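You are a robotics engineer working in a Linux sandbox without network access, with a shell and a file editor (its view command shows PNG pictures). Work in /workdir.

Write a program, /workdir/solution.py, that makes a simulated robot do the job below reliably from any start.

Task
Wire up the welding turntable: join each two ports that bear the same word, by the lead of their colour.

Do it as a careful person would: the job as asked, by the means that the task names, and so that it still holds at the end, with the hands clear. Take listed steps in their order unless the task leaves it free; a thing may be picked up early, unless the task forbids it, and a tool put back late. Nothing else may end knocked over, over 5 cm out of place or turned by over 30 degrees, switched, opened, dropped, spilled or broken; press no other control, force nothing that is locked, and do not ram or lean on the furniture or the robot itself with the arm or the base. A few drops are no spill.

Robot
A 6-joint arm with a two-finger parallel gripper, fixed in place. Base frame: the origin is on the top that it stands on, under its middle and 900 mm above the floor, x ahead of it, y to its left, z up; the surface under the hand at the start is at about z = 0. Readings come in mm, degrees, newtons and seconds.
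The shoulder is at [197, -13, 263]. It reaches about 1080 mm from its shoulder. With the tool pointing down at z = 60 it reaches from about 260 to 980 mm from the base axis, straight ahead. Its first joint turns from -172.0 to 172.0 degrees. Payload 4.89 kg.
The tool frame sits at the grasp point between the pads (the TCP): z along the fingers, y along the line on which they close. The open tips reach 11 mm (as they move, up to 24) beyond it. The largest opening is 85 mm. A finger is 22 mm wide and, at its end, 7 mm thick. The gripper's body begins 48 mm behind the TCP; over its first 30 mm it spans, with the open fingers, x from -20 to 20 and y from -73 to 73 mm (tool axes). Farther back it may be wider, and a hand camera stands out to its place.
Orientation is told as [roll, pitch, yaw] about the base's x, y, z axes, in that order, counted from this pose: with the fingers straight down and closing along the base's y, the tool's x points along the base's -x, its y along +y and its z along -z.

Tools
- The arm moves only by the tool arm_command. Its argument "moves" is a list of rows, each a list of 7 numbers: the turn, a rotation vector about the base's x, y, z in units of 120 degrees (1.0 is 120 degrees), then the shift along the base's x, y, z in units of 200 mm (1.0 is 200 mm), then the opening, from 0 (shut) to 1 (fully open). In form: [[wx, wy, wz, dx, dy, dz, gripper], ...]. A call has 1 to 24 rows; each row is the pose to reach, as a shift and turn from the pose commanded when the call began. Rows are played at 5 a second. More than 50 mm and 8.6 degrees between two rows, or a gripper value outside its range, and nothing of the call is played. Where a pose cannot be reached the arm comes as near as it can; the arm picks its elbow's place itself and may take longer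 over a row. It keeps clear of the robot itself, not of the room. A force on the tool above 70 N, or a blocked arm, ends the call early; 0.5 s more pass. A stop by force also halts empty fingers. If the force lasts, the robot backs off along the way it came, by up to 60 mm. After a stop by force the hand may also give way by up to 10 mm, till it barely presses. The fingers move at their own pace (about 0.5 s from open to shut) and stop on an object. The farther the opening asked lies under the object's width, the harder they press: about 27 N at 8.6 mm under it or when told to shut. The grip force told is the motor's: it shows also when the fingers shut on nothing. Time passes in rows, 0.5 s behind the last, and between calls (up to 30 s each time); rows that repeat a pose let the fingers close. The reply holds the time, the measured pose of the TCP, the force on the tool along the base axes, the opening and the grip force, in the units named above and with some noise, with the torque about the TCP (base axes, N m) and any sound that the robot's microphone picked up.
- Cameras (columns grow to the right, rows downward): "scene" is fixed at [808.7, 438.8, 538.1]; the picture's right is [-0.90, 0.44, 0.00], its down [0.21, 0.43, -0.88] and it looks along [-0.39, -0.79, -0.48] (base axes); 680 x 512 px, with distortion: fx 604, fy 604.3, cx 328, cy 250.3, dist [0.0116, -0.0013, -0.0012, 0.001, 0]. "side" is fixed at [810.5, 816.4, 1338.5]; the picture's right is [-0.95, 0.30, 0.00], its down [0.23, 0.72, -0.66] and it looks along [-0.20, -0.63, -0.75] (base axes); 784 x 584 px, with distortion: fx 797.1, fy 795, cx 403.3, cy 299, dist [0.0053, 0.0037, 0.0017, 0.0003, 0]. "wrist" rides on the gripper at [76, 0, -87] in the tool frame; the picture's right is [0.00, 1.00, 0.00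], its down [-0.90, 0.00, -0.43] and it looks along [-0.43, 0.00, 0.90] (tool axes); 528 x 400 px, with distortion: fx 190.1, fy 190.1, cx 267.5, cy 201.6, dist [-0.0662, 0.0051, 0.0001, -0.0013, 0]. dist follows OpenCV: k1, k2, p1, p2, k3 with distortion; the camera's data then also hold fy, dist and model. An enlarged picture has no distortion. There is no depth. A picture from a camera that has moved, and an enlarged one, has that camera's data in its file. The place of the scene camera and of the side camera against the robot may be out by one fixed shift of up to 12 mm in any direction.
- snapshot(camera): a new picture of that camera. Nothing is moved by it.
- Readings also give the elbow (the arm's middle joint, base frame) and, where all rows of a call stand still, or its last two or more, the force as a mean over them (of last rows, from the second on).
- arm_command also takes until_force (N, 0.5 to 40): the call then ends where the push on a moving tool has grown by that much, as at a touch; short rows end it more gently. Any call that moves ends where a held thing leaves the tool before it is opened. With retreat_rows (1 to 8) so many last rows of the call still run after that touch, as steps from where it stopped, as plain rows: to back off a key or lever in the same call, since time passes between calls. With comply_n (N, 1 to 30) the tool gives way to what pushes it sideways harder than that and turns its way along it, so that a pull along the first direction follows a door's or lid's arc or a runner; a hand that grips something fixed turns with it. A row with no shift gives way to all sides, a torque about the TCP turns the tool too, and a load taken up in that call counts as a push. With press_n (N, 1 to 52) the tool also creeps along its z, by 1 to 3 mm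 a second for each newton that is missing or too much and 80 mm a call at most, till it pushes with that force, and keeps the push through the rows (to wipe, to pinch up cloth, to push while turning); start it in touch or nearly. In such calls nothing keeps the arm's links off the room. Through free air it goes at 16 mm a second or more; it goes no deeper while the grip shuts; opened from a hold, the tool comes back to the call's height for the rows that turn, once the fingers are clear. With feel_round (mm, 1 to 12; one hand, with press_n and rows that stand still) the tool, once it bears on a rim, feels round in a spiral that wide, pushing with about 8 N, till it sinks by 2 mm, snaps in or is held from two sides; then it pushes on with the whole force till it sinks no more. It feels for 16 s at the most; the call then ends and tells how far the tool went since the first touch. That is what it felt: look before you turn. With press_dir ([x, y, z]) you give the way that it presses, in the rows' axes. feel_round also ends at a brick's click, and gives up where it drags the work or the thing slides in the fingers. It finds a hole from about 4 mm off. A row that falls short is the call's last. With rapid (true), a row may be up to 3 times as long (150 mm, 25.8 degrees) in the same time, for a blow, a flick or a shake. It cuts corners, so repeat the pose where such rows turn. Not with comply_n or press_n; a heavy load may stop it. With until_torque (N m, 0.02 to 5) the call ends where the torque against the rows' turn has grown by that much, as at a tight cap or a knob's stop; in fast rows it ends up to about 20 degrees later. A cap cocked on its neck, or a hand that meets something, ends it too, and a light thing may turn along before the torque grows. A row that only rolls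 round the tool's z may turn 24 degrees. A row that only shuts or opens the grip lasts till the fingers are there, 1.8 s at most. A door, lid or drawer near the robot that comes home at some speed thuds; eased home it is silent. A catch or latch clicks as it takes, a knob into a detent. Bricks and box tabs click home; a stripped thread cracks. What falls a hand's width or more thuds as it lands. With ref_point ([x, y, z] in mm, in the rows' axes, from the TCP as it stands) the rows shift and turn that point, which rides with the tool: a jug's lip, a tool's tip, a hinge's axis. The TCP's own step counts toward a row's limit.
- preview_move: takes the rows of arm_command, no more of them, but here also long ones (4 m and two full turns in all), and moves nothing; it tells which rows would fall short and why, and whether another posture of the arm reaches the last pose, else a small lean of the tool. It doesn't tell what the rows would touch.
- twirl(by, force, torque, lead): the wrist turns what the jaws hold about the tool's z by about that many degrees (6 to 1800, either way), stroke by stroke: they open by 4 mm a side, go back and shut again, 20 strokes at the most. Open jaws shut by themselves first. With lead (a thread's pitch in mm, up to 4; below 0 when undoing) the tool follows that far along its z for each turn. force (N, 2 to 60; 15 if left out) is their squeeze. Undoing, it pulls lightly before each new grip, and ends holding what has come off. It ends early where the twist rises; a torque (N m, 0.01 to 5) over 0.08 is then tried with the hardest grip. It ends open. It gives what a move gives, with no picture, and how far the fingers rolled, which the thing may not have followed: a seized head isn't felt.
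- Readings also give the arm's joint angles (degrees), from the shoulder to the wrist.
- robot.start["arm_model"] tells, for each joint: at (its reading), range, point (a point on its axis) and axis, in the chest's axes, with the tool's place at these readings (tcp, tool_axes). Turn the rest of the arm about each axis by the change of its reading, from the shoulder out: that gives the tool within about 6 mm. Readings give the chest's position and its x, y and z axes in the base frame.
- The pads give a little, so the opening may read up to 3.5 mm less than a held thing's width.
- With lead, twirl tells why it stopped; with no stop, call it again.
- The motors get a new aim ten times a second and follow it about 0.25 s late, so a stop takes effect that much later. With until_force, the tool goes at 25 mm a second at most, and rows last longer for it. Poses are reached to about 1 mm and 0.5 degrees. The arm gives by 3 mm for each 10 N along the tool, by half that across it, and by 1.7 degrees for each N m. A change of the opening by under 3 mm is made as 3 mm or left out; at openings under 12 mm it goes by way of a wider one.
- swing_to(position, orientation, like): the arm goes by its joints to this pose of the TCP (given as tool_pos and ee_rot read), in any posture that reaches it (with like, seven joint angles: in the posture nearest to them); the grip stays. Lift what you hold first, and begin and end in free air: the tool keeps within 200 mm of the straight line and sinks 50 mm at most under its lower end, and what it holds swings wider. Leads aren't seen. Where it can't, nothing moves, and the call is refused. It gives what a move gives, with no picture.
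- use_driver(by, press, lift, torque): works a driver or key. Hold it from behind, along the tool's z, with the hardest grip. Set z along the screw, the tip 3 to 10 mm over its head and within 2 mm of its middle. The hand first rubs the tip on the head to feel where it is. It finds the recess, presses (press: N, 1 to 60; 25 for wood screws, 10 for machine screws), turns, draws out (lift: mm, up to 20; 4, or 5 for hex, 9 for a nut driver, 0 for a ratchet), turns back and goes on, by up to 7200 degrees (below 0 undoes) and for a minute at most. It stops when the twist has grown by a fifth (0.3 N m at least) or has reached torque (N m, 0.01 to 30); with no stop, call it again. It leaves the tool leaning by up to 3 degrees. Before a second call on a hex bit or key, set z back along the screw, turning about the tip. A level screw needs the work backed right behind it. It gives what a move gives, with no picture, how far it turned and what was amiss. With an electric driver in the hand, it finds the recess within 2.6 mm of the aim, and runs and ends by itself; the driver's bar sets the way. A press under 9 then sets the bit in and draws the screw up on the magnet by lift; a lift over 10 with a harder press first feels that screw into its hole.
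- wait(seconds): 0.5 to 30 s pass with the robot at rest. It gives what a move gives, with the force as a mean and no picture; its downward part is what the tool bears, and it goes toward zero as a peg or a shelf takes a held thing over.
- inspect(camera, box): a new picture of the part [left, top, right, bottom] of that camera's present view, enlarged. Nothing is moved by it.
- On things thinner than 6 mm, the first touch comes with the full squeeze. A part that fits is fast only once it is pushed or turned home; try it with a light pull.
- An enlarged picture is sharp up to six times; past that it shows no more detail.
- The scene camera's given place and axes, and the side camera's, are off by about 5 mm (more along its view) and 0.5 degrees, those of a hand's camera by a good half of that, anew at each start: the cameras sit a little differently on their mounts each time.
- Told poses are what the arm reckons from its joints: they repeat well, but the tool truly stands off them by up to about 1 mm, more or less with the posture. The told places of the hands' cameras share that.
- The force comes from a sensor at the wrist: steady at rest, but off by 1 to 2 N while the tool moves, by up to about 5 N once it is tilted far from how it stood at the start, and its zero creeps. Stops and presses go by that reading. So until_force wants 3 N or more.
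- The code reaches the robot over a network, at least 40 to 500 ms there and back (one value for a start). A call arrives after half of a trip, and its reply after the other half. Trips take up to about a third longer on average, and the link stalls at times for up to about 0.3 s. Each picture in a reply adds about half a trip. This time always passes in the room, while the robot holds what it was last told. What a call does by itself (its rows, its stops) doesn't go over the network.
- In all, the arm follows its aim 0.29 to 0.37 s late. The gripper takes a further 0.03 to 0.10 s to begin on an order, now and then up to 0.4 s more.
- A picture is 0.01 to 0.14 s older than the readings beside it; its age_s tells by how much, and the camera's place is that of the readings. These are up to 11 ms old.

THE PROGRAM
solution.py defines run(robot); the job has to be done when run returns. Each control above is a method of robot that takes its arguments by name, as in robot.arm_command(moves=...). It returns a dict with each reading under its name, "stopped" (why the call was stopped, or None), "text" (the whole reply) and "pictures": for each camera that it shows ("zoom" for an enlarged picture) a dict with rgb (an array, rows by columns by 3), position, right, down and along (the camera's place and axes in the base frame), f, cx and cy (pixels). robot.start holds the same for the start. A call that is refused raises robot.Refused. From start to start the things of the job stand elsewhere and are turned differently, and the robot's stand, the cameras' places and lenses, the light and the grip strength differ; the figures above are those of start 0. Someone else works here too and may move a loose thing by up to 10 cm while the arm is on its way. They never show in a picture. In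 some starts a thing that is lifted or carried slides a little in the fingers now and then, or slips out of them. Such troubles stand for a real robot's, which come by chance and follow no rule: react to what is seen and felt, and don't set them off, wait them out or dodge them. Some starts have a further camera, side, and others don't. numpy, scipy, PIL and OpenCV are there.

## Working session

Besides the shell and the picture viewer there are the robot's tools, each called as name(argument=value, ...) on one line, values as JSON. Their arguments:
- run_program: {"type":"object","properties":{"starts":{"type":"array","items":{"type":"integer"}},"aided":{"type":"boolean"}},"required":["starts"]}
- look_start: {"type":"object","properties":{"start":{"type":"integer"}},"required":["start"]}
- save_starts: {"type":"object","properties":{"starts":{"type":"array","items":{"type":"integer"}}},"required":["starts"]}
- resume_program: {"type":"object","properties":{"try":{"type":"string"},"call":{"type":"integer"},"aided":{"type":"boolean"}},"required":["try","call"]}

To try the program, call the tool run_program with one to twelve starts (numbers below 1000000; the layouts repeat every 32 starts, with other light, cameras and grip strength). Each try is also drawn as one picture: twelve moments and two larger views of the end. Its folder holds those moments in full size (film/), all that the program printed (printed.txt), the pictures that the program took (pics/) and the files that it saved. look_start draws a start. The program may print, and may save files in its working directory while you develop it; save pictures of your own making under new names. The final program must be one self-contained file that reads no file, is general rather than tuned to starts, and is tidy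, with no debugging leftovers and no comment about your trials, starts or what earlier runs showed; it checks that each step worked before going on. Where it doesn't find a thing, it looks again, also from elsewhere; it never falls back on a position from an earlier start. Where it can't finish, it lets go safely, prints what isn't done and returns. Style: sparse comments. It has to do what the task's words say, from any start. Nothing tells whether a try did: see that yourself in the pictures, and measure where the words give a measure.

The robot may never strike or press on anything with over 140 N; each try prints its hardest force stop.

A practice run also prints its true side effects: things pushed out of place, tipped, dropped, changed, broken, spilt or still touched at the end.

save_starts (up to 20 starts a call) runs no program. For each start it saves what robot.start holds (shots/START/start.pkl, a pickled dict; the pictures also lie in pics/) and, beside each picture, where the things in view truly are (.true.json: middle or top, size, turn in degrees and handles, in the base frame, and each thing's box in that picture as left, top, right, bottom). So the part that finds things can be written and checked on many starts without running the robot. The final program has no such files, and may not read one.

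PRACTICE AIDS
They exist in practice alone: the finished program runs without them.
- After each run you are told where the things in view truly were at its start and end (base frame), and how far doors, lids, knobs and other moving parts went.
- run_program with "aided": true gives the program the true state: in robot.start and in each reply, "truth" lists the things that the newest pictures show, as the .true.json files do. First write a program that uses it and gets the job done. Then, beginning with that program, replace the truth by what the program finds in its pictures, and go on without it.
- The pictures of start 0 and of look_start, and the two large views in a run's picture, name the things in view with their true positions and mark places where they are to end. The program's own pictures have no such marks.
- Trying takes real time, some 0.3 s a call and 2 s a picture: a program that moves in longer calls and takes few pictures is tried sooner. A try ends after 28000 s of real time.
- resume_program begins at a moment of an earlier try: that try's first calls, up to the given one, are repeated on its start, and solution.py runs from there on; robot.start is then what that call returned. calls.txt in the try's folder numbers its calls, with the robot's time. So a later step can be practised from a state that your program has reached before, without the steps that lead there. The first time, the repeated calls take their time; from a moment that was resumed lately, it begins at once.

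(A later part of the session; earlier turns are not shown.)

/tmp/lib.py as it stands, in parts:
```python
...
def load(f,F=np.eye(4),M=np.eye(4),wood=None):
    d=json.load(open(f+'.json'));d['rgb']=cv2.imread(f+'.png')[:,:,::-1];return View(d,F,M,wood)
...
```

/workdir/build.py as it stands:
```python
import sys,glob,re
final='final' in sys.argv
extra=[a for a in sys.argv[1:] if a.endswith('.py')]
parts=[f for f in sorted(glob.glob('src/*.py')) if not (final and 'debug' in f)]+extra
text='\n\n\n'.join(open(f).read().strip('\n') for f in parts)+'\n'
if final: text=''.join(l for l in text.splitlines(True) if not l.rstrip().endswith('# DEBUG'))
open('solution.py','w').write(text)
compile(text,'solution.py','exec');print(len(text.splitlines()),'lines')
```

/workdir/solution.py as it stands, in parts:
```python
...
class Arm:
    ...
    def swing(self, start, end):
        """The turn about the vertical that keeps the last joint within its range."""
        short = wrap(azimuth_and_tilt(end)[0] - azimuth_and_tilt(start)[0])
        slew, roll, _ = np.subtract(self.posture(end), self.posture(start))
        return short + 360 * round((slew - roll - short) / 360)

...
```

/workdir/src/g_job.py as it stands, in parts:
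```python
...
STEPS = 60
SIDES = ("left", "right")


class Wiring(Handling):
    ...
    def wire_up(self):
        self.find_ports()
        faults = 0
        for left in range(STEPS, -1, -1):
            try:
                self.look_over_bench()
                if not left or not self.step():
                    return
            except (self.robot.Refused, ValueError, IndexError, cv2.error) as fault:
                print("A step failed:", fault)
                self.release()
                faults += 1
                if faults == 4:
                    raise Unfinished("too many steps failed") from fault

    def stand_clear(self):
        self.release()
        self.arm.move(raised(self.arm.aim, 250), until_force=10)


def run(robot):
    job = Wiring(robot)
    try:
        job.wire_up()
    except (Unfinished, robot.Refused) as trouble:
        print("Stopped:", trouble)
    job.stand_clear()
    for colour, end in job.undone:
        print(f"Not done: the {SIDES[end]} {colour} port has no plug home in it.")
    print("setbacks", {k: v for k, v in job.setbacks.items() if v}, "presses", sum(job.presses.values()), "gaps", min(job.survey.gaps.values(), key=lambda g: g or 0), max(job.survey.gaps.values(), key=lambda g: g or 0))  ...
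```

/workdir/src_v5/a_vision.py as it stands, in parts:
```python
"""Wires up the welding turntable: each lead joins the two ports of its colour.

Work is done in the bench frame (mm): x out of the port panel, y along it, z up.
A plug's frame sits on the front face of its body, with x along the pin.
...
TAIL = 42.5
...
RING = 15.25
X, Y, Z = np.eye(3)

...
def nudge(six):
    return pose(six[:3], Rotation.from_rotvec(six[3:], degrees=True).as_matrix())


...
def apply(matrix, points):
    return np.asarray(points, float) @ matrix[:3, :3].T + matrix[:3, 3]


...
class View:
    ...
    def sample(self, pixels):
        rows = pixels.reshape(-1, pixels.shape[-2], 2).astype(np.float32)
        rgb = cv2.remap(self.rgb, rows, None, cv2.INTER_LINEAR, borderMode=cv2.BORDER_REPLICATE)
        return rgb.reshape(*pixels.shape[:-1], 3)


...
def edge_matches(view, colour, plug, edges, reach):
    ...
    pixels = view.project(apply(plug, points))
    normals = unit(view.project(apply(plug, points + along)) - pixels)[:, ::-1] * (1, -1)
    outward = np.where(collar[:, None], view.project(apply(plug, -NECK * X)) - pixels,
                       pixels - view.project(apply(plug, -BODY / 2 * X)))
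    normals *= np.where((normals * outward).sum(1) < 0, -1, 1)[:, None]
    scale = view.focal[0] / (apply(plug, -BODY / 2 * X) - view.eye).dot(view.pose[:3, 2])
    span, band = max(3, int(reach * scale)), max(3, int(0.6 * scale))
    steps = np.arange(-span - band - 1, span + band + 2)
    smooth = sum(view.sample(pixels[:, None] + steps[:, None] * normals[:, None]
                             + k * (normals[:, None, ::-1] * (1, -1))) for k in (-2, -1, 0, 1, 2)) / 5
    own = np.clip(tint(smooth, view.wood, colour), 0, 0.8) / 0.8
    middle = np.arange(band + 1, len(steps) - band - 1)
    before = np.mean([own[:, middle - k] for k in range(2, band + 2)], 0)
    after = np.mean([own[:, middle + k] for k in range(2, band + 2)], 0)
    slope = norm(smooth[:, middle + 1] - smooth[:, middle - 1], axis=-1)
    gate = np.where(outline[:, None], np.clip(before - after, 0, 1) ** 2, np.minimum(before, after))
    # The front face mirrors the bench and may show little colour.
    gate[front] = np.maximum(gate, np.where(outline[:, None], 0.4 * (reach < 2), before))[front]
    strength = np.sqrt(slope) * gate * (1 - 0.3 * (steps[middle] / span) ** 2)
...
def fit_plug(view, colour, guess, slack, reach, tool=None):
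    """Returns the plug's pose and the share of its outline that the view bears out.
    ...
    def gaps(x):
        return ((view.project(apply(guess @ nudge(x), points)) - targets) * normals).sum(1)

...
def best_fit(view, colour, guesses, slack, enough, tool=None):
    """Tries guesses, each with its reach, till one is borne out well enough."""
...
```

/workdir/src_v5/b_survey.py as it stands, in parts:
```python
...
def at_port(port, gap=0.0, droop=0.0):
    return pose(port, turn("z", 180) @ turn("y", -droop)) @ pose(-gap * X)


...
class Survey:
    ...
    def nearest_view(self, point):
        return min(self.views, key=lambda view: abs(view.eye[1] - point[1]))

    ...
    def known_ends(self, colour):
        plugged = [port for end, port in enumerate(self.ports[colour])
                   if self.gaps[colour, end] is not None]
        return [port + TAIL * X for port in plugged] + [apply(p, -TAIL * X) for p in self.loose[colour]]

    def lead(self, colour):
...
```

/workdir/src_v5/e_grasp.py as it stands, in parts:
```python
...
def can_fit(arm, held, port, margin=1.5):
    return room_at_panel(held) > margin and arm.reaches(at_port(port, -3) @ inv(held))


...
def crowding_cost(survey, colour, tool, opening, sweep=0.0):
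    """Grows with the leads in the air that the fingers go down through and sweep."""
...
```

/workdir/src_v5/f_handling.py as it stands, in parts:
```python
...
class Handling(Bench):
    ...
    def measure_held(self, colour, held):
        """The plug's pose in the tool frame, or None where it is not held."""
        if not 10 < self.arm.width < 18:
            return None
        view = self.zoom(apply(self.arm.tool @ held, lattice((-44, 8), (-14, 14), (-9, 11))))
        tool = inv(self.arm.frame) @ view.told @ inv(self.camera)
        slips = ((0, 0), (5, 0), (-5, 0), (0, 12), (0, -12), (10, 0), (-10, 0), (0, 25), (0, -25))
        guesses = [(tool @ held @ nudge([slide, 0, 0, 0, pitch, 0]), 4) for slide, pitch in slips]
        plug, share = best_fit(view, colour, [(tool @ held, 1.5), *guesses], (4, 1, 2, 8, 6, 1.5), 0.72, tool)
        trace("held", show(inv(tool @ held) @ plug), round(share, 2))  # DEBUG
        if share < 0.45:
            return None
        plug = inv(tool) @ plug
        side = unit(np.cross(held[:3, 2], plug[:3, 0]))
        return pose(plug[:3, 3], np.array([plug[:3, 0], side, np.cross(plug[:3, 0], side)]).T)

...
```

```bash
cd /workdir && grep -v '^   option\|^   gap\|^   fits\|^   loose' runs/026_start125/trace.txt | cut -c1-210 | awk '/^== unplug/{n=16} n>0{print;n--;next} /^==|^seat|^pushed|^put|stopped|thud|pop/{print}' | head -90; python3 - <<'E'
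import json,glob
f=sorted(glob.glob('/workdir/shots/0/pics/*true.json'))[0]
d=json.load(open(f));print(str(d)[:700])
E
```

```text
seat red 0 [-0.1 -0.1  0. ] [ 2.3 -0.4  0.1] 0.78
seat yellow 0 [ 0.2 -0.1 -0.4] [ 1.6 -0.6 -0.2] 0.77
seat red 1 [ 0.4 -0.  -0.3] [-0.3 -0.7  0.1] 0.82
seat yellow 1 [ 0.1 -0.1 -0.3] [23.5 -0.6  0.1] 0.79
seat green 0 [ 0.  -0.3  0.1] [-8.2 -0.1  0. ] 0.68
seat blue 0 [ 0.4 -0.2 -0.1] [ 1.3 -0.2 -0.3] 0.84
seat blue 1 [ 0.2 -0.3 -0.2] [ 0.3 -0.5  0.1] 0.83
seat green 1 [ 0.2 -0.1 -0. ] [ 0.3 -0.4 -0.1] 0.84
== unplug blue 1 -0.0012874365767331641
   t818 [101.5 232.8 220. ] az-180 [0. 0.] err [-0.3  0.2 -0.3] F [-0.3 -0.  -0.7] T [-0.01 -0.02  0.  ] w 22.0 j7 -69 {'until_force': 6} 
   t823 [ 32.4 163.1 180.9] az23 [0. 0.] err [-0.1 -0.1 -0.2] F [ 0.1  0.2 -0.3] T [-0.06  0.03  0.02] w 21.7 j7 72  
   t825 [ 22.  152.6 175. ] az0 [0. 0.] err [ 0.3 -0.5 -0.2] F [-0.3 -0.  -0.5] T [-0.01 -0.03  0.03] w 21.7 j7 93  
   t831 [ 22.  152.6  56.9] az0 [0. 0.] err [-0.1 -0.1 -0.3] F [-0.3  0.2 -0.5] T [-0.03 -0.03  0.02] w 21.7 j7 93 {'until_force': 10} 
   t833 [ 22.  152.6  56.8] az0 [0. 0.] err [ 0.  -0.2 -0.2] F [ 0.3 -0.8 -0.1] T [-0.06 -0.02  0.06] w 14.7 j7 93  
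   t834 [ 22.  152.6  56.9] az0 [0. 0.] err [ 0.  -0.2 -0.3] F [ 0.3 -0.9 -0.4] T [-0.06 -0.    0.08] w 14.7 j7 93  
   t837 [ 66.5 152.5  56.8] az0 [0. 0.] err [-0.2 -0.3 -0.5] F [-0.5  0.1 -0.3] T [-0.03 -0.07  0.02] w 14.7 j7 100 {'until_force': 30} ['heard: pop']
   t839 [ 66.5 152.5  95. ] az0 [0. 0.] err [-0.4 -0.2  0. ] F [-0.3  0.4 -1.4] T [-0.06 -0.05  0.  ] w 14.7 j7 100 {'until_force': 6} 
put down [135.   32.5  78. ] [  0.   0. 120.]
   t848 [146.   13.4  95. ] az-60 [0. 0.] err [-0.4  0.3 -0.2] F [-0.2  0.8 -0.5] T [-0.12 -0.03  0.01] w 14.7 j7 167 {'until_force': 6} 
   t851 [145.9  13.5  24.8] az-60 [0. 0.] err [-0.1 -0.1  0.1] F [-0.3 -0.1 -0.6] T [ 0.02 -0.08  0.02] w 14.7 j7 167 {'until_force': 6} 
   t853 [145.9  13.5  24.8] az-60 [0. 0.] err [-0.1 -0.1  0.1] F [-0.2 -0.1 -0.4] T [ 0.01 -0.07  0.01] w 26.2 j7 167  
   t862 [145.9  13.5 220. ] az-60 [0. 0.] err [0.3 0.4 0.1] F [-0.3 -0.2 -0.7] T [ 0.   -0.05  0.01] w 26.2 j7 167 {'until_force': 6} 
   t867 [166.3 131.2 255.5] az100 [0. 0.] err [-0.2  0.4 -0.5] F [-0.2  0.1 -0.5] T [-0.04 -0.03  0.01] w 26.2 j7 15  
   t870 [176.5 190.1 273.2] az-180 [0. 0.] err [-0.2 -0.1  0.1] F [-0.4 -0.  -0.5] T [-0.03 -0.05  0.02] w 26.2 j7 -60  
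== unplug red 0 0.5
   t899 [  52.4 -170.3  187.8] az23 [0. 0.] err [ 0.4  0.2 -0.2] F [-0.   0.1 -0.2] T [-0.02  0.01  0.03] w 22.4 j7 71  
   t901 [  22.5 -233.4  175. ] az0 [0. 0.] err [-0.3  0.  -0.2] F [-0.1  0.3 -0.2] T [-0.04  0.01  0.02] w 22.4 j7 92  
   t907 [  22.5 -233.4   56.9] az0 [0. 0.] err [ 0.1 -0.1 -0.1] F [-0.3 -0.1 -0.3] T [-0.01 -0.03  0.03] w 22.4 j7 92 {'until_force': 10} 
   t909 [  22.5 -233.4   56.9] az0 [0. 0.] err [ 0.1 -0.3  0. ] F [ 0.2 -1.   0.1] T [-0.07 -0.01  0.07] w 14.7 j7 91  
   t910 [  22.5 -233.4   56.9] az0 [0. 0.] err [ 0.2 -0.3  0. ] F [ 0.2 -1.4  0. ] T [-0.05 -0.02  0.07] w 14.7 j7 91  
   t912 [  47.  -233.4   56.9] az0 [0. 0.] err [ 0.2  0.4 -0.4] F [-0.5  0.2 -0.6] T [-0.06 -0.07  0.03] w 14.7 j7 94 {'until_force': 30} ['heard: pop']
   t915 [  47.  -233.4   95. ] az0 [0. 0.] err [0.1 0.5 0.1] F [-0.6 -0.3 -0.6] T [ 0.02 -0.08  0.02] w 14.7 j7 94 {'until_force': 6} 
put down [  90.  -323.3   78. ] [  0.   0. -75.]
   t922 [  84.3 -302.1   95. ] az105 [0. 0.] err [-0.  -0.4  0.4] F [-0.1  0.3 -0.7] T [-0.06  0.01  0.01] w 14.7 j7 -9 {'until_force': 6} 
   t926 [  84.3 -302.2   24.8] az105 [0. 0.] err [ 0.2 -0.2 -0.2] F [-0.4 -0.2  0. ] T [ 0.01 -0.05  0.02] w 14.7 j7 -9 {'until_force': 6} 
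   t927 [  84.3 -302.2   24.8] az105 [0. 0.] err [ 0.3 -0.3 -0.2] F [-0.4 -0.2  0.1] T [-0.02 -0.05  0.02] w 25.5 j7 -9  
   t936 [  84.4 -302.2  220. ] az105 [0. 0.] err [0.  0.1 0.6] F [-0.6  0.3 -0.5] T [-0.06 -0.07  0.  ] w 25.5 j7 -9 {'until_force': 6} 
   t940 [ 176.5 -229.9  273.2] az-180 [0. 0.] err [0.1 0.1 0.4] F [-0.7 -0.3 -0.3] T [ 0.   -0.14  0.  ] w 25.5 j7 -76  
   t942 [176.5   0.1 273.2] az-180 [0. 0.] err [0.2 0.6 0.1] F [-0.3 -0.2  0. ] T [ 0.01 -0.06  0.01] w 25.5 j7 -70  
   t945 [176.5 190.1 273.2] az-180 [0. 0.] err [-0.1  0.2 -0.1] F [-0.7 -0.1  0. ] T [ 0.01 -0.12  0.02] w 25.5 j7 -60  
== take red 0
pushed red True -0.7
== tug blue 1 [189.2  57.   24.6] [180.    0.   -6.6] 4.4
put down [195.  204.7  87.2] [ 0.  0. 75.]
== tug blue 1 [246.9  82.3  24.6] [180.    0.   10.3] 4.1
put down [210.  213.2  87.5] [ 0.  0. 75.]
== tug blue 1 [232.6 160.4  24.6] [180.   0.  80.] 0.1
put down [210.  250.9  19.5] [ 0.  0. 90.]
== take blue 1
pushed blue True -0.5
seat red 0 [ 0.2 -0.2 -0.3] [ 1.  -0.5 -0.2] 0.83
seat yellow 0 [ 0.2  0.2 -0.3] [ 1.6 -0.4 -0.1] 0.79
seat red 1 [ 0.2 -0.  -0.3] [-0.2 -0.7 -0. ] 0.81
seat yellow 1 [ 0.2 -0.3 -0.1] [23.6 -0.4  0.1] 0.79
seat green 0 [ 0.2 -0.4  0.1] [-8.2 -0.2  0. ] 0.69
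seat blue 0 [ 0.4 -0.2 -0.1] [ 1.4 -0.5 -0.3] 0.84
seat blue 1 [ 0.2 -0.3 -0.2] [-0.4 -0.4  0.3] 0.84
seat green 1 [ 0.1 -0.2 -0.2] [ 0.3 -0.6 -0.1] 0.84
{'time_s': 0.0, 'things': [{'name': 'red lead', 'centre': [565.0, -138.0, 3.0], 'corners': [[674.0, -248.0, 7.0], [456.0, -27.0, 7.0], [456.0, -27.0, 7.0], [674.0, -248.0, 7.0]], 'top_z': 7.0, 'box': [197, 345, 415, 398]}, {'name': 'red plug', 'centre': [690.0, -265.0, 7.0], 'size': [16.0, 16.0, 52.0], 'yaw': -135.0, 'tilt': 90, 'foot_top_z': [-3.0, 18.0], 'box': [166, 336, 198, 351]}, {'name': 'red plug', 'centre': [439.0, -11.0, 7.0], 'size': [16.0, 16.0, 52.0], 'yaw': -135.0, 'tilt': 90, 'foot_top_z': [-3.0, 18.0], 'box': [414, 392, 456, 409]}, {'name': 'yellow lead', 'centre': [495.0, -250.0, 3.0], 'corners': [[618.0, -344.0, 7.0], [618.0, -344.0, 7.0], [372.0, -156.0, 7.0], [372.0, -156
```

```bash
cd /workdir && python3 build.py final && grep -n -i 'trace\|show(\|DEBUG\|dump\|open(\|pickle\|truth' solution.py; echo "--long lines"; awk 'length>100{print FILENAME":"NR": "length}' solution.py | wc -l; awk 'length>104{print NR": "$0}' solution.py; python3 - <<'E'
import ast,collections,re
src=open('/workdir/solution.py').read();t=ast.parse(src)
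words=collections.Counter(re.findall(r'\w+',src))
for n in ast.walk(t):
    if isinstance(n,(ast.FunctionDef,ast.ClassDef)) and words[n.name]<2 and not n.name.startswith('__'): print('unused def',n.name)
    if isinstance(n,(ast.Import,ast.ImportFrom)):
        for a in n.names:
            if words[(a.asname or a.name)]<2: print('unused import',a.name)
    if isinstance(n,ast.FunctionDef):
        st={x.id for x in ast.walk(n) if isinstance(x,ast.Name) and isinstance(x.ctx,ast.Store)}|{a.arg for a in n.args.args}
        ld={x.id for x in ast.walk(n) if isinstance(x,ast.Name) and isinstance(x.ctx,ast.Load)}
        u=st-ld-{'_','self'}
        if u: print('unused local',n.name,u)
    if isinstance(n,ast.Attribute) and isinstance(n.ctx,ast.Store) and words[n.attr]<2: print('unused attr',n.attr)
for n in t.body:
    if isinstance(n,ast.Assign):
        for x in ast.walk(n.targets[0]):
            if isinstance(x,ast.Name) and words[x.id]<2: print('unused const',x.id)
E
grep -n '#' solution.py
```

```text
1517 lines
--long lines
12
1063:         plug, share = best_fit(view, colour, [(tool @ held, 1.5), *guesses], (4, 1, 2, 8, 6, 1.5), 0.72, tool)
1393:         line = siegelslopes(list(gaps.values()), [places[key] for key in gaps]) if len(gaps) > 4 else (0, 0)
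unused const Y
30:# Geometry
80:# Pictures
254:# The plug's pose from its edges
326:    # The front face mirrors the bench and may show little colour.
377:# What lies on the bench
601:# The arm
759:# Finding the ports
859:# Choosing a grasp
990:# Choosing the order of the leads
1005:    # A cord that is pushed instead of pulled throws its other plug about.
1025:        # Other things being equal, inner leads go first.
1033:# Handling one plug
1118:            # A shallow hold is enough to move the plug to a better place.
1197:                # A cord that is held far from its plug can only pull it.
1357:# The job
```

```bash
cd /workdir && cp -r src src_v6 && awk 'length>100{print NR": "$0}' solution.py
```

```text
319:                              + k * (normals[:, None, ::-1] * (1, -1))) for k in (-2, -1, 0, 1, 2)) / 5
371:         fits.append(fit_plug(view, colour, guess @ nudge([0, 0, 0, roll, 0, 0]), slack, reach, tool))
488:                 edge = x[np.argmax((light - np.roll(light, -5)) * (np.abs(x[:, 0] - 250) < 90)), 0] + 5
513:                 aside = abs(view.eye[1] - middle[1]) - abs(self.nearest_view(middle).eye[1] - middle[1])
549:         return [port + TAIL * X for port in plugged] + [apply(p, -TAIL * X) for p in self.loose[colour]]
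910:     return can_fit(arm, held, port) and abs(arm.swing(tool, at_port(port) @ inv(held)) - natural) < 90
984:                 cost = astray + crowding_cost(survey, colour, tool, 17) + abs(roll) / 8 + abs(lean) / 20
1018:     """For each end of a lead not yet begun: how much worse it is to begin there than at the best."""
1063:         plug, share = best_fit(view, colour, [(tool @ held, 1.5), *guesses], (4, 1, 2, 8, 6, 1.5), 0.72, tool)
1121:             grasp = replace(grasp, tool=tool, held=inv(tool) @ grasp.tool @ grasp.held, inserts=False)
1393:         line = siegelslopes(list(gaps.values()), [places[key] for key in gaps]) if len(gaps) > 4 else (0, 0)
1416:         """For each open port: what it costs to serve it next, its plug, and a grasp if one will do."""
```

```bash
cd /workdir && python3 - <<'E'
def sub(f,a,b):
    p='src/'+f;s=open(p).read();assert s.count(a)==1,(f,a,s.count(a));open(p,'w').write(s.replace(a,b))
sub('a_vision.py','''"""Wires up the welding turntable: each lead joins the two ports of its colour.

''','''"""Wires up the welding turntable.

Ports that bear the same word have rings of the same colour; the lead of that colour joins them.
''')
sub('a_vision.py','X, Y, Z = np.eye(3)','X, _, Z = np.eye(3)')
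sub('a_vision.py','''    smooth = sum(view.sample(pixels[:, None] + steps[:, None] * normals[:, None]
                             + k * (normals[:, None, ::-1] * (1, -1))) for k in (-2, -1, 0, 1, 2)) / 5
''','''    lines = pixels[:, None] + steps[:, None] * normals[:, None]
    tangents = normals[:, None, ::-1] * (1, -1)
    smooth = sum(view.sample(lines + k * tangents) for k in (-2, -1, 0, 1, 2)) / 5
''')
sub('a_vision.py','''        fits.append(fit_plug(view, colour, guess @ nudge([0, 0, 0, roll, 0, 0]), slack, reach, tool))
''','''        rolled = guess @ nudge([0, 0, 0, roll, 0, 0])
        fits.append(fit_plug(view, colour, rolled, slack, reach, tool))
''')
sub('b_survey.py','''                edge = x[np.argmax((light - np.roll(light, -5)) * (np.abs(x[:, 0] - 250) < 90)), 0] + 5
''','''                fall = (light - np.roll(light, -5)) * (np.abs(x[:, 0] - 250) < 90)
                edge = x[fall.argmax(), 0] + 5
''')
sub('b_survey.py','''                aside = abs(view.eye[1] - middle[1]) - abs(self.nearest_view(middle).eye[1] - middle[1])
''','''                nearest = self.nearest_view(middle)
                aside = abs(view.eye[1] - middle[1]) - abs(nearest.eye[1] - middle[1])
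''')
sub('b_survey.py','''        plugged = [port for end, port in enumerate(self.ports[colour])
                   if self.gaps[colour, end] is not None]
        return [port + TAIL * X for port in plugged] + [apply(p, -TAIL * X) for p in self.loose[colour]]
''','''        plugged = [port + TAIL * X for end, port in enumerate(self.ports[colour])
                   if self.gaps[colour, end] is not None]
        return plugged + [apply(plug, -TAIL * X) for plug in self.loose[colour]]
''')
sub('e_grasp.py','''    return can_fit(arm, held, port) and abs(arm.swing(tool, at_port(port) @ inv(held)) - natural) < 90
''','''    swing = arm.swing(tool, at_port(port) @ inv(held))
    return can_fit(arm, held, port) and abs(swing - natural) < 90
''')
sub('e_grasp.py','''                cost = astray + crowding_cost(survey, colour, tool, 17) + abs(roll) / 8 + abs(lean) / 20
''','''                cost = astray + crowding_cost(survey, colour, tool, 17)
                cost += abs(roll) / 8 + abs(lean) / 20
''')
sub('e_order.py','''"""For each end of a lead not yet begun: how much worse it is to begin there than at the best."""''','''"""For each end of a lead not yet begun: how much worse than the best it is to begin there."""''')
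sub('f_handling.py','''        guesses = [(tool @ held @ nudge([slide, 0, 0, 0, pitch, 0]), 4) for slide, pitch in slips]
        plug, share = best_fit(view, colour, [(tool @ held, 1.5), *guesses], (4, 1, 2, 8, 6, 1.5), 0.72, tool)
''','''        guesses = [(tool @ held, 1.5)]
        guesses += [(tool @ held @ nudge([slide, 0, 0, 0, pitch, 0]), 4) for slide, pitch in slips]
        plug, share = best_fit(view, colour, guesses, (4, 1, 2, 8, 6, 1.5), 0.72, tool)
''')
sub('f_handling.py','''            grasp = replace(grasp, tool=tool, held=inv(tool) @ grasp.tool @ grasp.held, inserts=False)
''','''            held = inv(tool) @ grasp.tool @ grasp.held
            grasp = replace(grasp, tool=tool, held=held, inserts=False)
''')
sub('g_job.py','''        line = siegelslopes(list(gaps.values()), [places[key] for key in gaps]) if len(gaps) > 4 else (0, 0)
''','''        line = (0, 0)
        if len(gaps) > 4:
            line = siegelslopes(list(gaps.values()), [places[key] for key in gaps])
''')
sub('g_job.py','''"""For each open port: what it costs to serve it next, its plug, and a grasp if one will do."""''','''"""For each open port: the cost of serving it next, its plug, and a grasp if one will do."""''')
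sub('g_job.py','''SIDES = ("left", "right")
''','''SIDES = ("left", "right")
FAULTS = (ValueError, IndexError, cv2.error)
''')
sub('g_job.py','''except (self.robot.Refused, ValueError, IndexError, cv2.error) as fault:''','''except (self.robot.Refused, *FAULTS) as fault:''')
sub('g_job.py','''    try:
        job.wire_up()
    except (Unfinished, robot.Refused) as trouble:
        print("Stopped:", trouble)
    job.stand_clear()
''','''    for stage in (job.wire_up, job.stand_clear):
        try:
            stage()
        except (Unfinished, robot.Refused, *FAULTS) as trouble:
            print("Stopped:", trouble)
''')
E
python3 build.py final && awk 'length>100{print NR": "$0}' solution.py; grep -c 'trace\|DEBUG' solution.py; tail -22 solution.py
```

```text
1529 lines
0
                    return
            except (self.robot.Refused, *FAULTS) as fault:
                print("A step failed:", fault)
                self.release()
                faults += 1
                if faults == 4:
                    raise Unfinished("too many steps failed") from fault

    def stand_clear(self):
        self.release()
        self.arm.move(raised(self.arm.aim, 250), until_force=10)


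def run(robot):
    job = Wiring(robot)
    for stage in (job.wire_up, job.stand_clear):
        try:
            stage()
        except (Unfinished, robot.Refused, *FAULTS) as trouble:
            print("Stopped:", trouble)
    for colour, end in job.undone:
        print(f"Not done: the {SIDES[end]} {colour} port has no plug home in it.")
```

run_program(starts=[1027])

```text
start 1027: the program ran to its end; ended at 1137 s after 474 calls; force stops 1, the hardest at 70 N; side effects: none; picture: runs/027_start1027/film.png
truly, at the start (base frame, mm): red lead middle [591.0, -163.0, 3.0]; red plug middle [719.0, -288.0, 7.0], turned -134.0 degrees; red plug middle [463.0, -38.0, 7.0], turned -134.0 degrees; yellow lead middle [415.0, -172.0, 3.0]; yellow plug middle [531.0, -318.0, 7.0], turned -136.0 degrees; yellow plug middle [296.0, -27.0, 7.0], turned -134.0 degrees; blue lead middle [614.0, -103.0, 3.0]; blue plug middle [738.0, -245.0, 7.0], turned -139.0 degrees; blue plug middle [489.0, 39.0, 7.0], turned -139.0 degrees; green lead middle [509.0, -253.0, 5.0]; green plug middle [661.0, -366.0, 7.0], turned -126.0 degrees; green plug middle [352.0, -150.0, 8.0], turned -127.0 degrees; hammer middle [198.0, -368.0, 16.0], turned -45.0 degrees
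truly, at the end (base frame, mm): red lead middle [633.0, -301.0, 30.0]; red plug middle [630.0, -425.0, 40.0], turned 136.0 degrees; red plug middle [516.0, -312.0, 40.0], turned -45.0 degrees; yellow lead middle [595.0, -258.0, 32.0]; yellow plug middle [561.0, -371.0, 40.0], turned -45.0 degrees; yellow plug middle [475.0, -285.0, 40.0], turned -45.0 degrees; blue lead middle [450.0, -110.0, 26.0]; blue plug middle [407.0, -218.0, 40.0], turned 135.0 degrees; blue plug middle [349.0, -160.0, 40.0], turned -44.0 degrees; green lead middle [429.0, -110.0, 26.0]; green plug middle [441.0, -252.0, 40.0], turned 135.0 degrees; green plug middle [293.0, -103.0, 40.0], turned -45.0 degrees; vice jaw middle [333.0, 220.0, 70.0], slid to 0.0 (shut 0.0, open 80.0); vice screw bar middle [385.0, 272.0, 46.0], turned to -0.0 degrees (shut 0.0, open 200.0); right workbench drawer middle [372.0, -82.0, -122.0], slid to 0.0 (shut 0.0, open 415.0)
truly, parts that move: right workbench drawer slides from 0 (shut) to 415 (open) mm: 0 at the start, 0 to 0 on the way, 0 at the end; left workbench drawer slides from 0 (shut) to 415 (open) mm: 0 at the start, 0 to 0 on the way, 0 at the end; vice jaw slides from 0 (shut) to 80 (open) mm: 0 at the start, 0 to 0 on the way, 0 at the end; vice screw bar turns from 0 (shut) to 200 (open) degrees: -0 at the start, -0 to -0 on the way, -0 at the end
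```

```bash
cd /workdir && ls runs/027_start1027 runs/027_start1027/film; grep -v 'arm_command$\|inspect$\|snapshot$' runs/027_start1027/calls.txt | head; cat runs/027_start1027/printed.txt; ls runs/027_start1027/pics | wc -l
```

```text
runs/027_start1027:
calls.txt
film
film.png
pics
printed.txt
solution.py

runs/027_start1027/film:
00_0s.png
01_50s.png
02_74s.png
03_136s.png
04_198s.png
05_285s.png
06_354s.png
07_497s.png
08_686s.png
09_897s.png
10_1002s.png
11_1137s.png
214
```

View /workdir/runs/027_start1027/film.png

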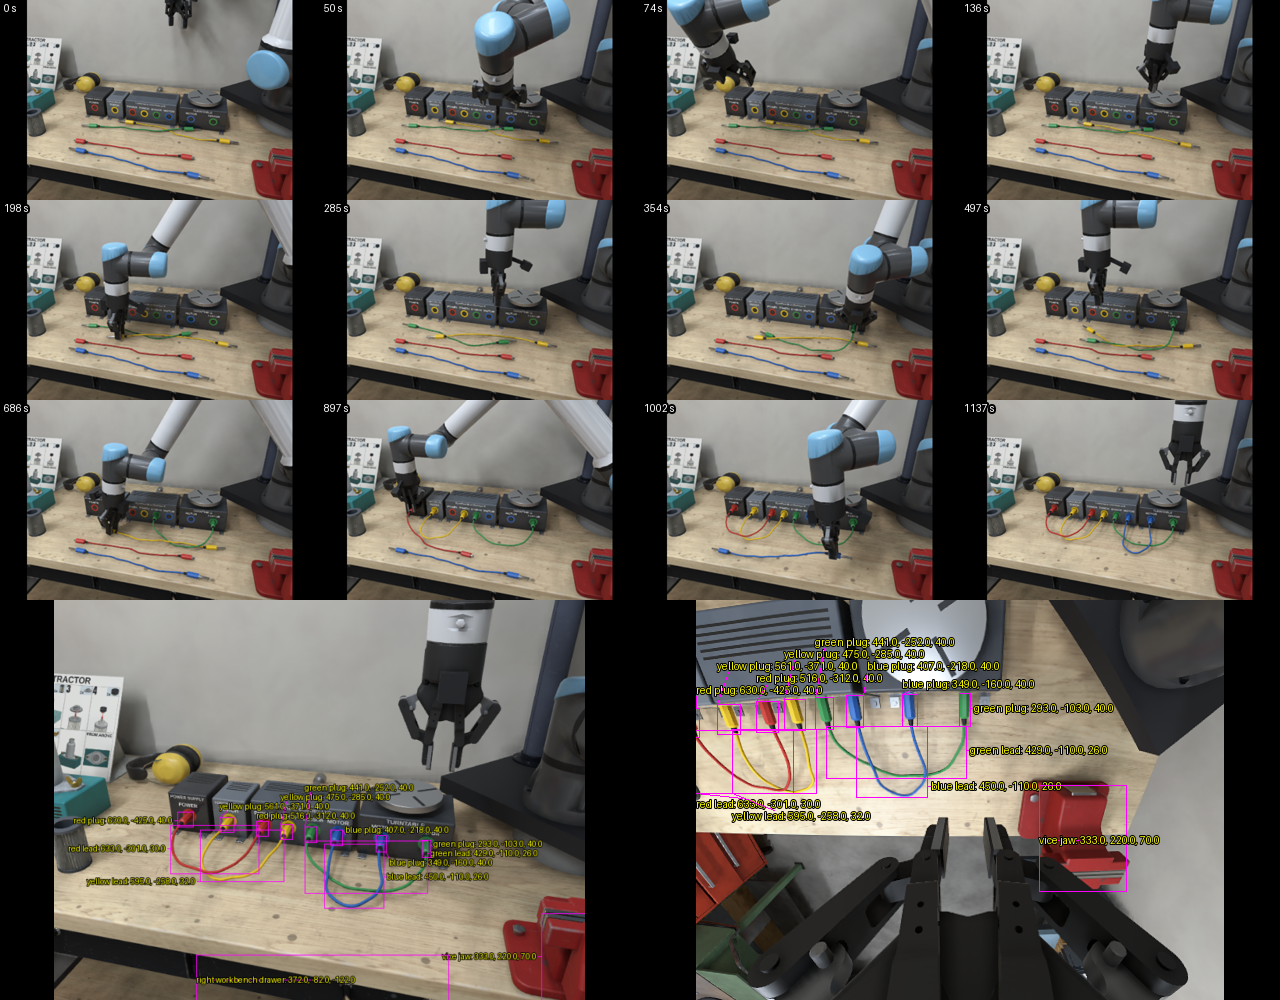

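```bash
cd /workdir && cp solution.py final_v1.py && head -60 runs/027_start1027/calls.txt | tr '\n' ';' ; python3 build.py
```

```text
1 5.0 s arm_command;2 7.1 s arm_command;3 7.2 s snapshot;4 9.3 s arm_command;5 11.9 s arm_command;6 12.0 s snapshot;7 16.2 s arm_command;8 17.9 s arm_command;9 20.5 s arm_command;10 20.6 s snapshot;11 24.9 s arm_command;12 26.6 s arm_command;13 29.2 s arm_command;14 29.3 s snapshot;15 33.5 s arm_command;16 37.9 s arm_command;17 40.8 s arm_command;18 40.9 s snapshot;19 45.6 s arm_command;20 50.3 s arm_command;21 51.2 s arm_command;22 55.3 s arm_command;23 55.4 s snapshot;24 61.2 s arm_command;25 63.3 s arm_command;26 67.4 s arm_command;27 67.5 s snapshot;28 74.3 s arm_command;29 76.8 s arm_command;30 76.9 s inspect;31 79.1 s arm_command;32 79.2 s inspect;33 81.2 s arm_command;34 81.3 s inspect;35 92.7 s arm_command;36 94.6 s arm_command;37 100.7 s arm_command;38 102.2 s arm_command;39 105.5 s arm_command;40 113.6 s arm_command;41 118.3 s arm_command;42 120.2 s arm_command;43 120.3 s inspect;44 122.5 s arm_command;45 122.6 s inspect;46 124.6 s arm_command;47 124.7 s inspect;48 135.8 s arm_command;49 137.8 s arm_command;50 143.8 s arm_command;51 145.3 s arm_command;52 147.1 s arm_command;53 155.0 s arm_command;54 159.7 s arm_command;55 161.6 s arm_command;56 161.7 s inspect;57 163.7 s arm_command;58 163.8 s inspect;59 166.0 s arm_command;60 166.1 s inspect;1571 lines
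```

run_program(starts=[1027])

```text
start 1027: the program ran to its end; ended at 1619 s after 625 calls; force stops 1, the hardest at 70 N; side effects: spin green lead a on the floor; spin green lead b on the floor; picture: runs/028_start1027/film.png
truly, at the start (base frame, mm): red lead middle [591.0, -163.0, 3.0]; red plug middle [719.0, -288.0, 7.0], turned -134.0 degrees; red plug middle [463.0, -38.0, 7.0], turned -134.0 degrees; yellow lead middle [415.0, -172.0, 3.0]; yellow plug middle [531.0, -318.0, 7.0], turned -136.0 degrees; yellow plug middle [296.0, -27.0, 7.0], turned -134.0 degrees; blue lead middle [614.0, -103.0, 3.0]; blue plug middle [738.0, -245.0, 7.0], turned -139.0 degrees; blue plug middle [489.0, 39.0, 7.0], turned -139.0 degrees; green lead middle [509.0, -253.0, 5.0]; green plug middle [661.0, -366.0, 7.0], turned -126.0 degrees; green plug middle [352.0, -150.0, 8.0], turned -127.0 degrees; hammer middle [198.0, -368.0, 16.0], turned -45.0 degrees
truly, at the end (base frame, mm): red lead middle [632.0, -301.0, 26.0]; red plug middle [630.0, -425.0, 40.0], turned 136.0 degrees; red plug middle [516.0, -312.0, 40.0], turned -44.0 degrees; yellow lead middle [596.0, -260.0, 27.0]; yellow plug middle [561.0, -371.0, 40.0], turned 135.0 degrees; yellow plug middle [475.0, -286.0, 40.0], turned 135.0 degrees; blue lead middle [451.0, -111.0, 23.0]; blue plug middle [407.0, -218.0, 40.0], turned 136.0 degrees; blue plug middle [349.0, -160.0, 40.0], turned -44.0 degrees; green lead middle [693.0, -136.0, -892.0]; green plug middle [862.0, -99.0, -893.0], turned -59.0 degrees; green plug middle [560.0, -37.0, -892.0], turned 28.0 degrees; fresh filter middle [837.0, -436.0, 43.0], turned 135.0 degrees; brass wing nut middle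 [799.0, -611.0, 91.0], turned 135.0 degrees; intake cowl middle [858.0, -669.0, 162.0], turned 135.0 degrees; extractor housing middle [858.0, -669.0, 96.0], turned 135.0 degrees
truly, parts that move: right workbench drawer slides from 0 (shut) to 415 (open) mm: 0 at the start, 0 to 0 on the way, 0 at the end; left workbench drawer slides from 0 (shut) to 415 (open) mm: 0 at the start, 0 to 0 on the way, -0 at the end; vice jaw slides from 0 (shut) to 80 (open) mm: 0 at the start, 0 to 0 on the way, 0 at the end; vice screw bar turns from 0 (shut) to 200 (open) degrees: -0 at the start, -0 to -0 on the way, -0 at the end
Not done: the left green port has no plug home in it.
Not done: the right green port has no plug home in it.
setbacks {('yellow', 0): 6, ('yellow', 1): 1, ('green', 0): 8, ('green', 1): 6, ('blue', 1): 1} presses 0 gaps -0.75 None
```

```bash
cd /workdir && ./sb.sh 028 1027 | fold -w 220; grep -n 'passed its limit\|thud' runs/028_start1027/trace.txt | cut -c1-330
```

```text
# 1027 0:roll stop(19,-76,32) | 1:roll stop(19,150,32) stop(53,150,36) | 2:y0 @37,-92/-95 c6 put120,-62 | 3:tug y0 @110,-33 c1 | 4:tug y0 @107,-29 c2 put90,-250 stop(78,-206,25) | 5:roll stop(37,120,32) stop(73,120,35) |
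 6:tug g1 @60,39 c8 put120,105 | 7:tug g1 @94,10 c5 put90,184 | 8:tug g1 @92,107 c6 put90,258 | 9:tug g0 @83,-74 c10 stop(83,-74,25) blk | 10:tug g0 @83,-59 c12 stop(83,-59,25) blk | 11:tug g0 @82,-75 c11 stop(82,-75,25)
 blk | 12:tug g0 @82,-62 c11 stop(82,-62,25) blk | 13:tug g0 @81,-86 c7 stop(81,-86,25) | 14:tug g0 @83,-74 c11 stop(83,-74,25) blk | 15:tug g1 @91,164 c8 put165,274 | 16:tug g0 @134,187 c11 put135,-64 | 17:r0 @177,-212/
-89 | 18:r1 @192,54/83 | 19:tug g0 @135,155 c11 put165,18 | 20:tug y0 @137,106 c2 put180,52 | 21:tug g0 @196,256 c11 put120,84 | 22:tug g0 @215,266 c13 put210,82 | 23:tug g0 @252,278 c14 put176,98 | 24:b1 @246,204/87 sto
p(244,181,27) blk stop(231,182,27) blk put195,234 | 25:b1 @193,235/95 | 26:b0 @242,-50/-87 | 27:y0 @171,111/-137 c5 stop(191,129,32) | 28:y0 @171,111/-137 c5 FORCE back THUD | 29:tug y1 @247,-102 c4 put165,24 | 30:y1 @20
1,45/102
   seats 
923:   t1406 [191.4 122.4  30.9] az-134 [-16. -20.] err [ 0.6 -1.2  0.8] F [1.1 2.5 1.5] T [-0.32  0.02  0.11] w 15.6 j7 -101  ['stops so far: 1, the hardest at 70 N', 'stopped in row 3: the force on the tool passed its limit at 70 N (the readings are from after the stop); the c']
930:   t1428 [  91.3 -142.9   96.4] az180 [  0. -22.] err [0.2 0.1 0.2] F [ 1.1  1.8 -0.4] T [-0.25  0.05  0.11] w 15.2 j7 -77 {'until_force': 6} ['heard: thud, thud', 'stops so far: 1, the hardest at 70 N']
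```

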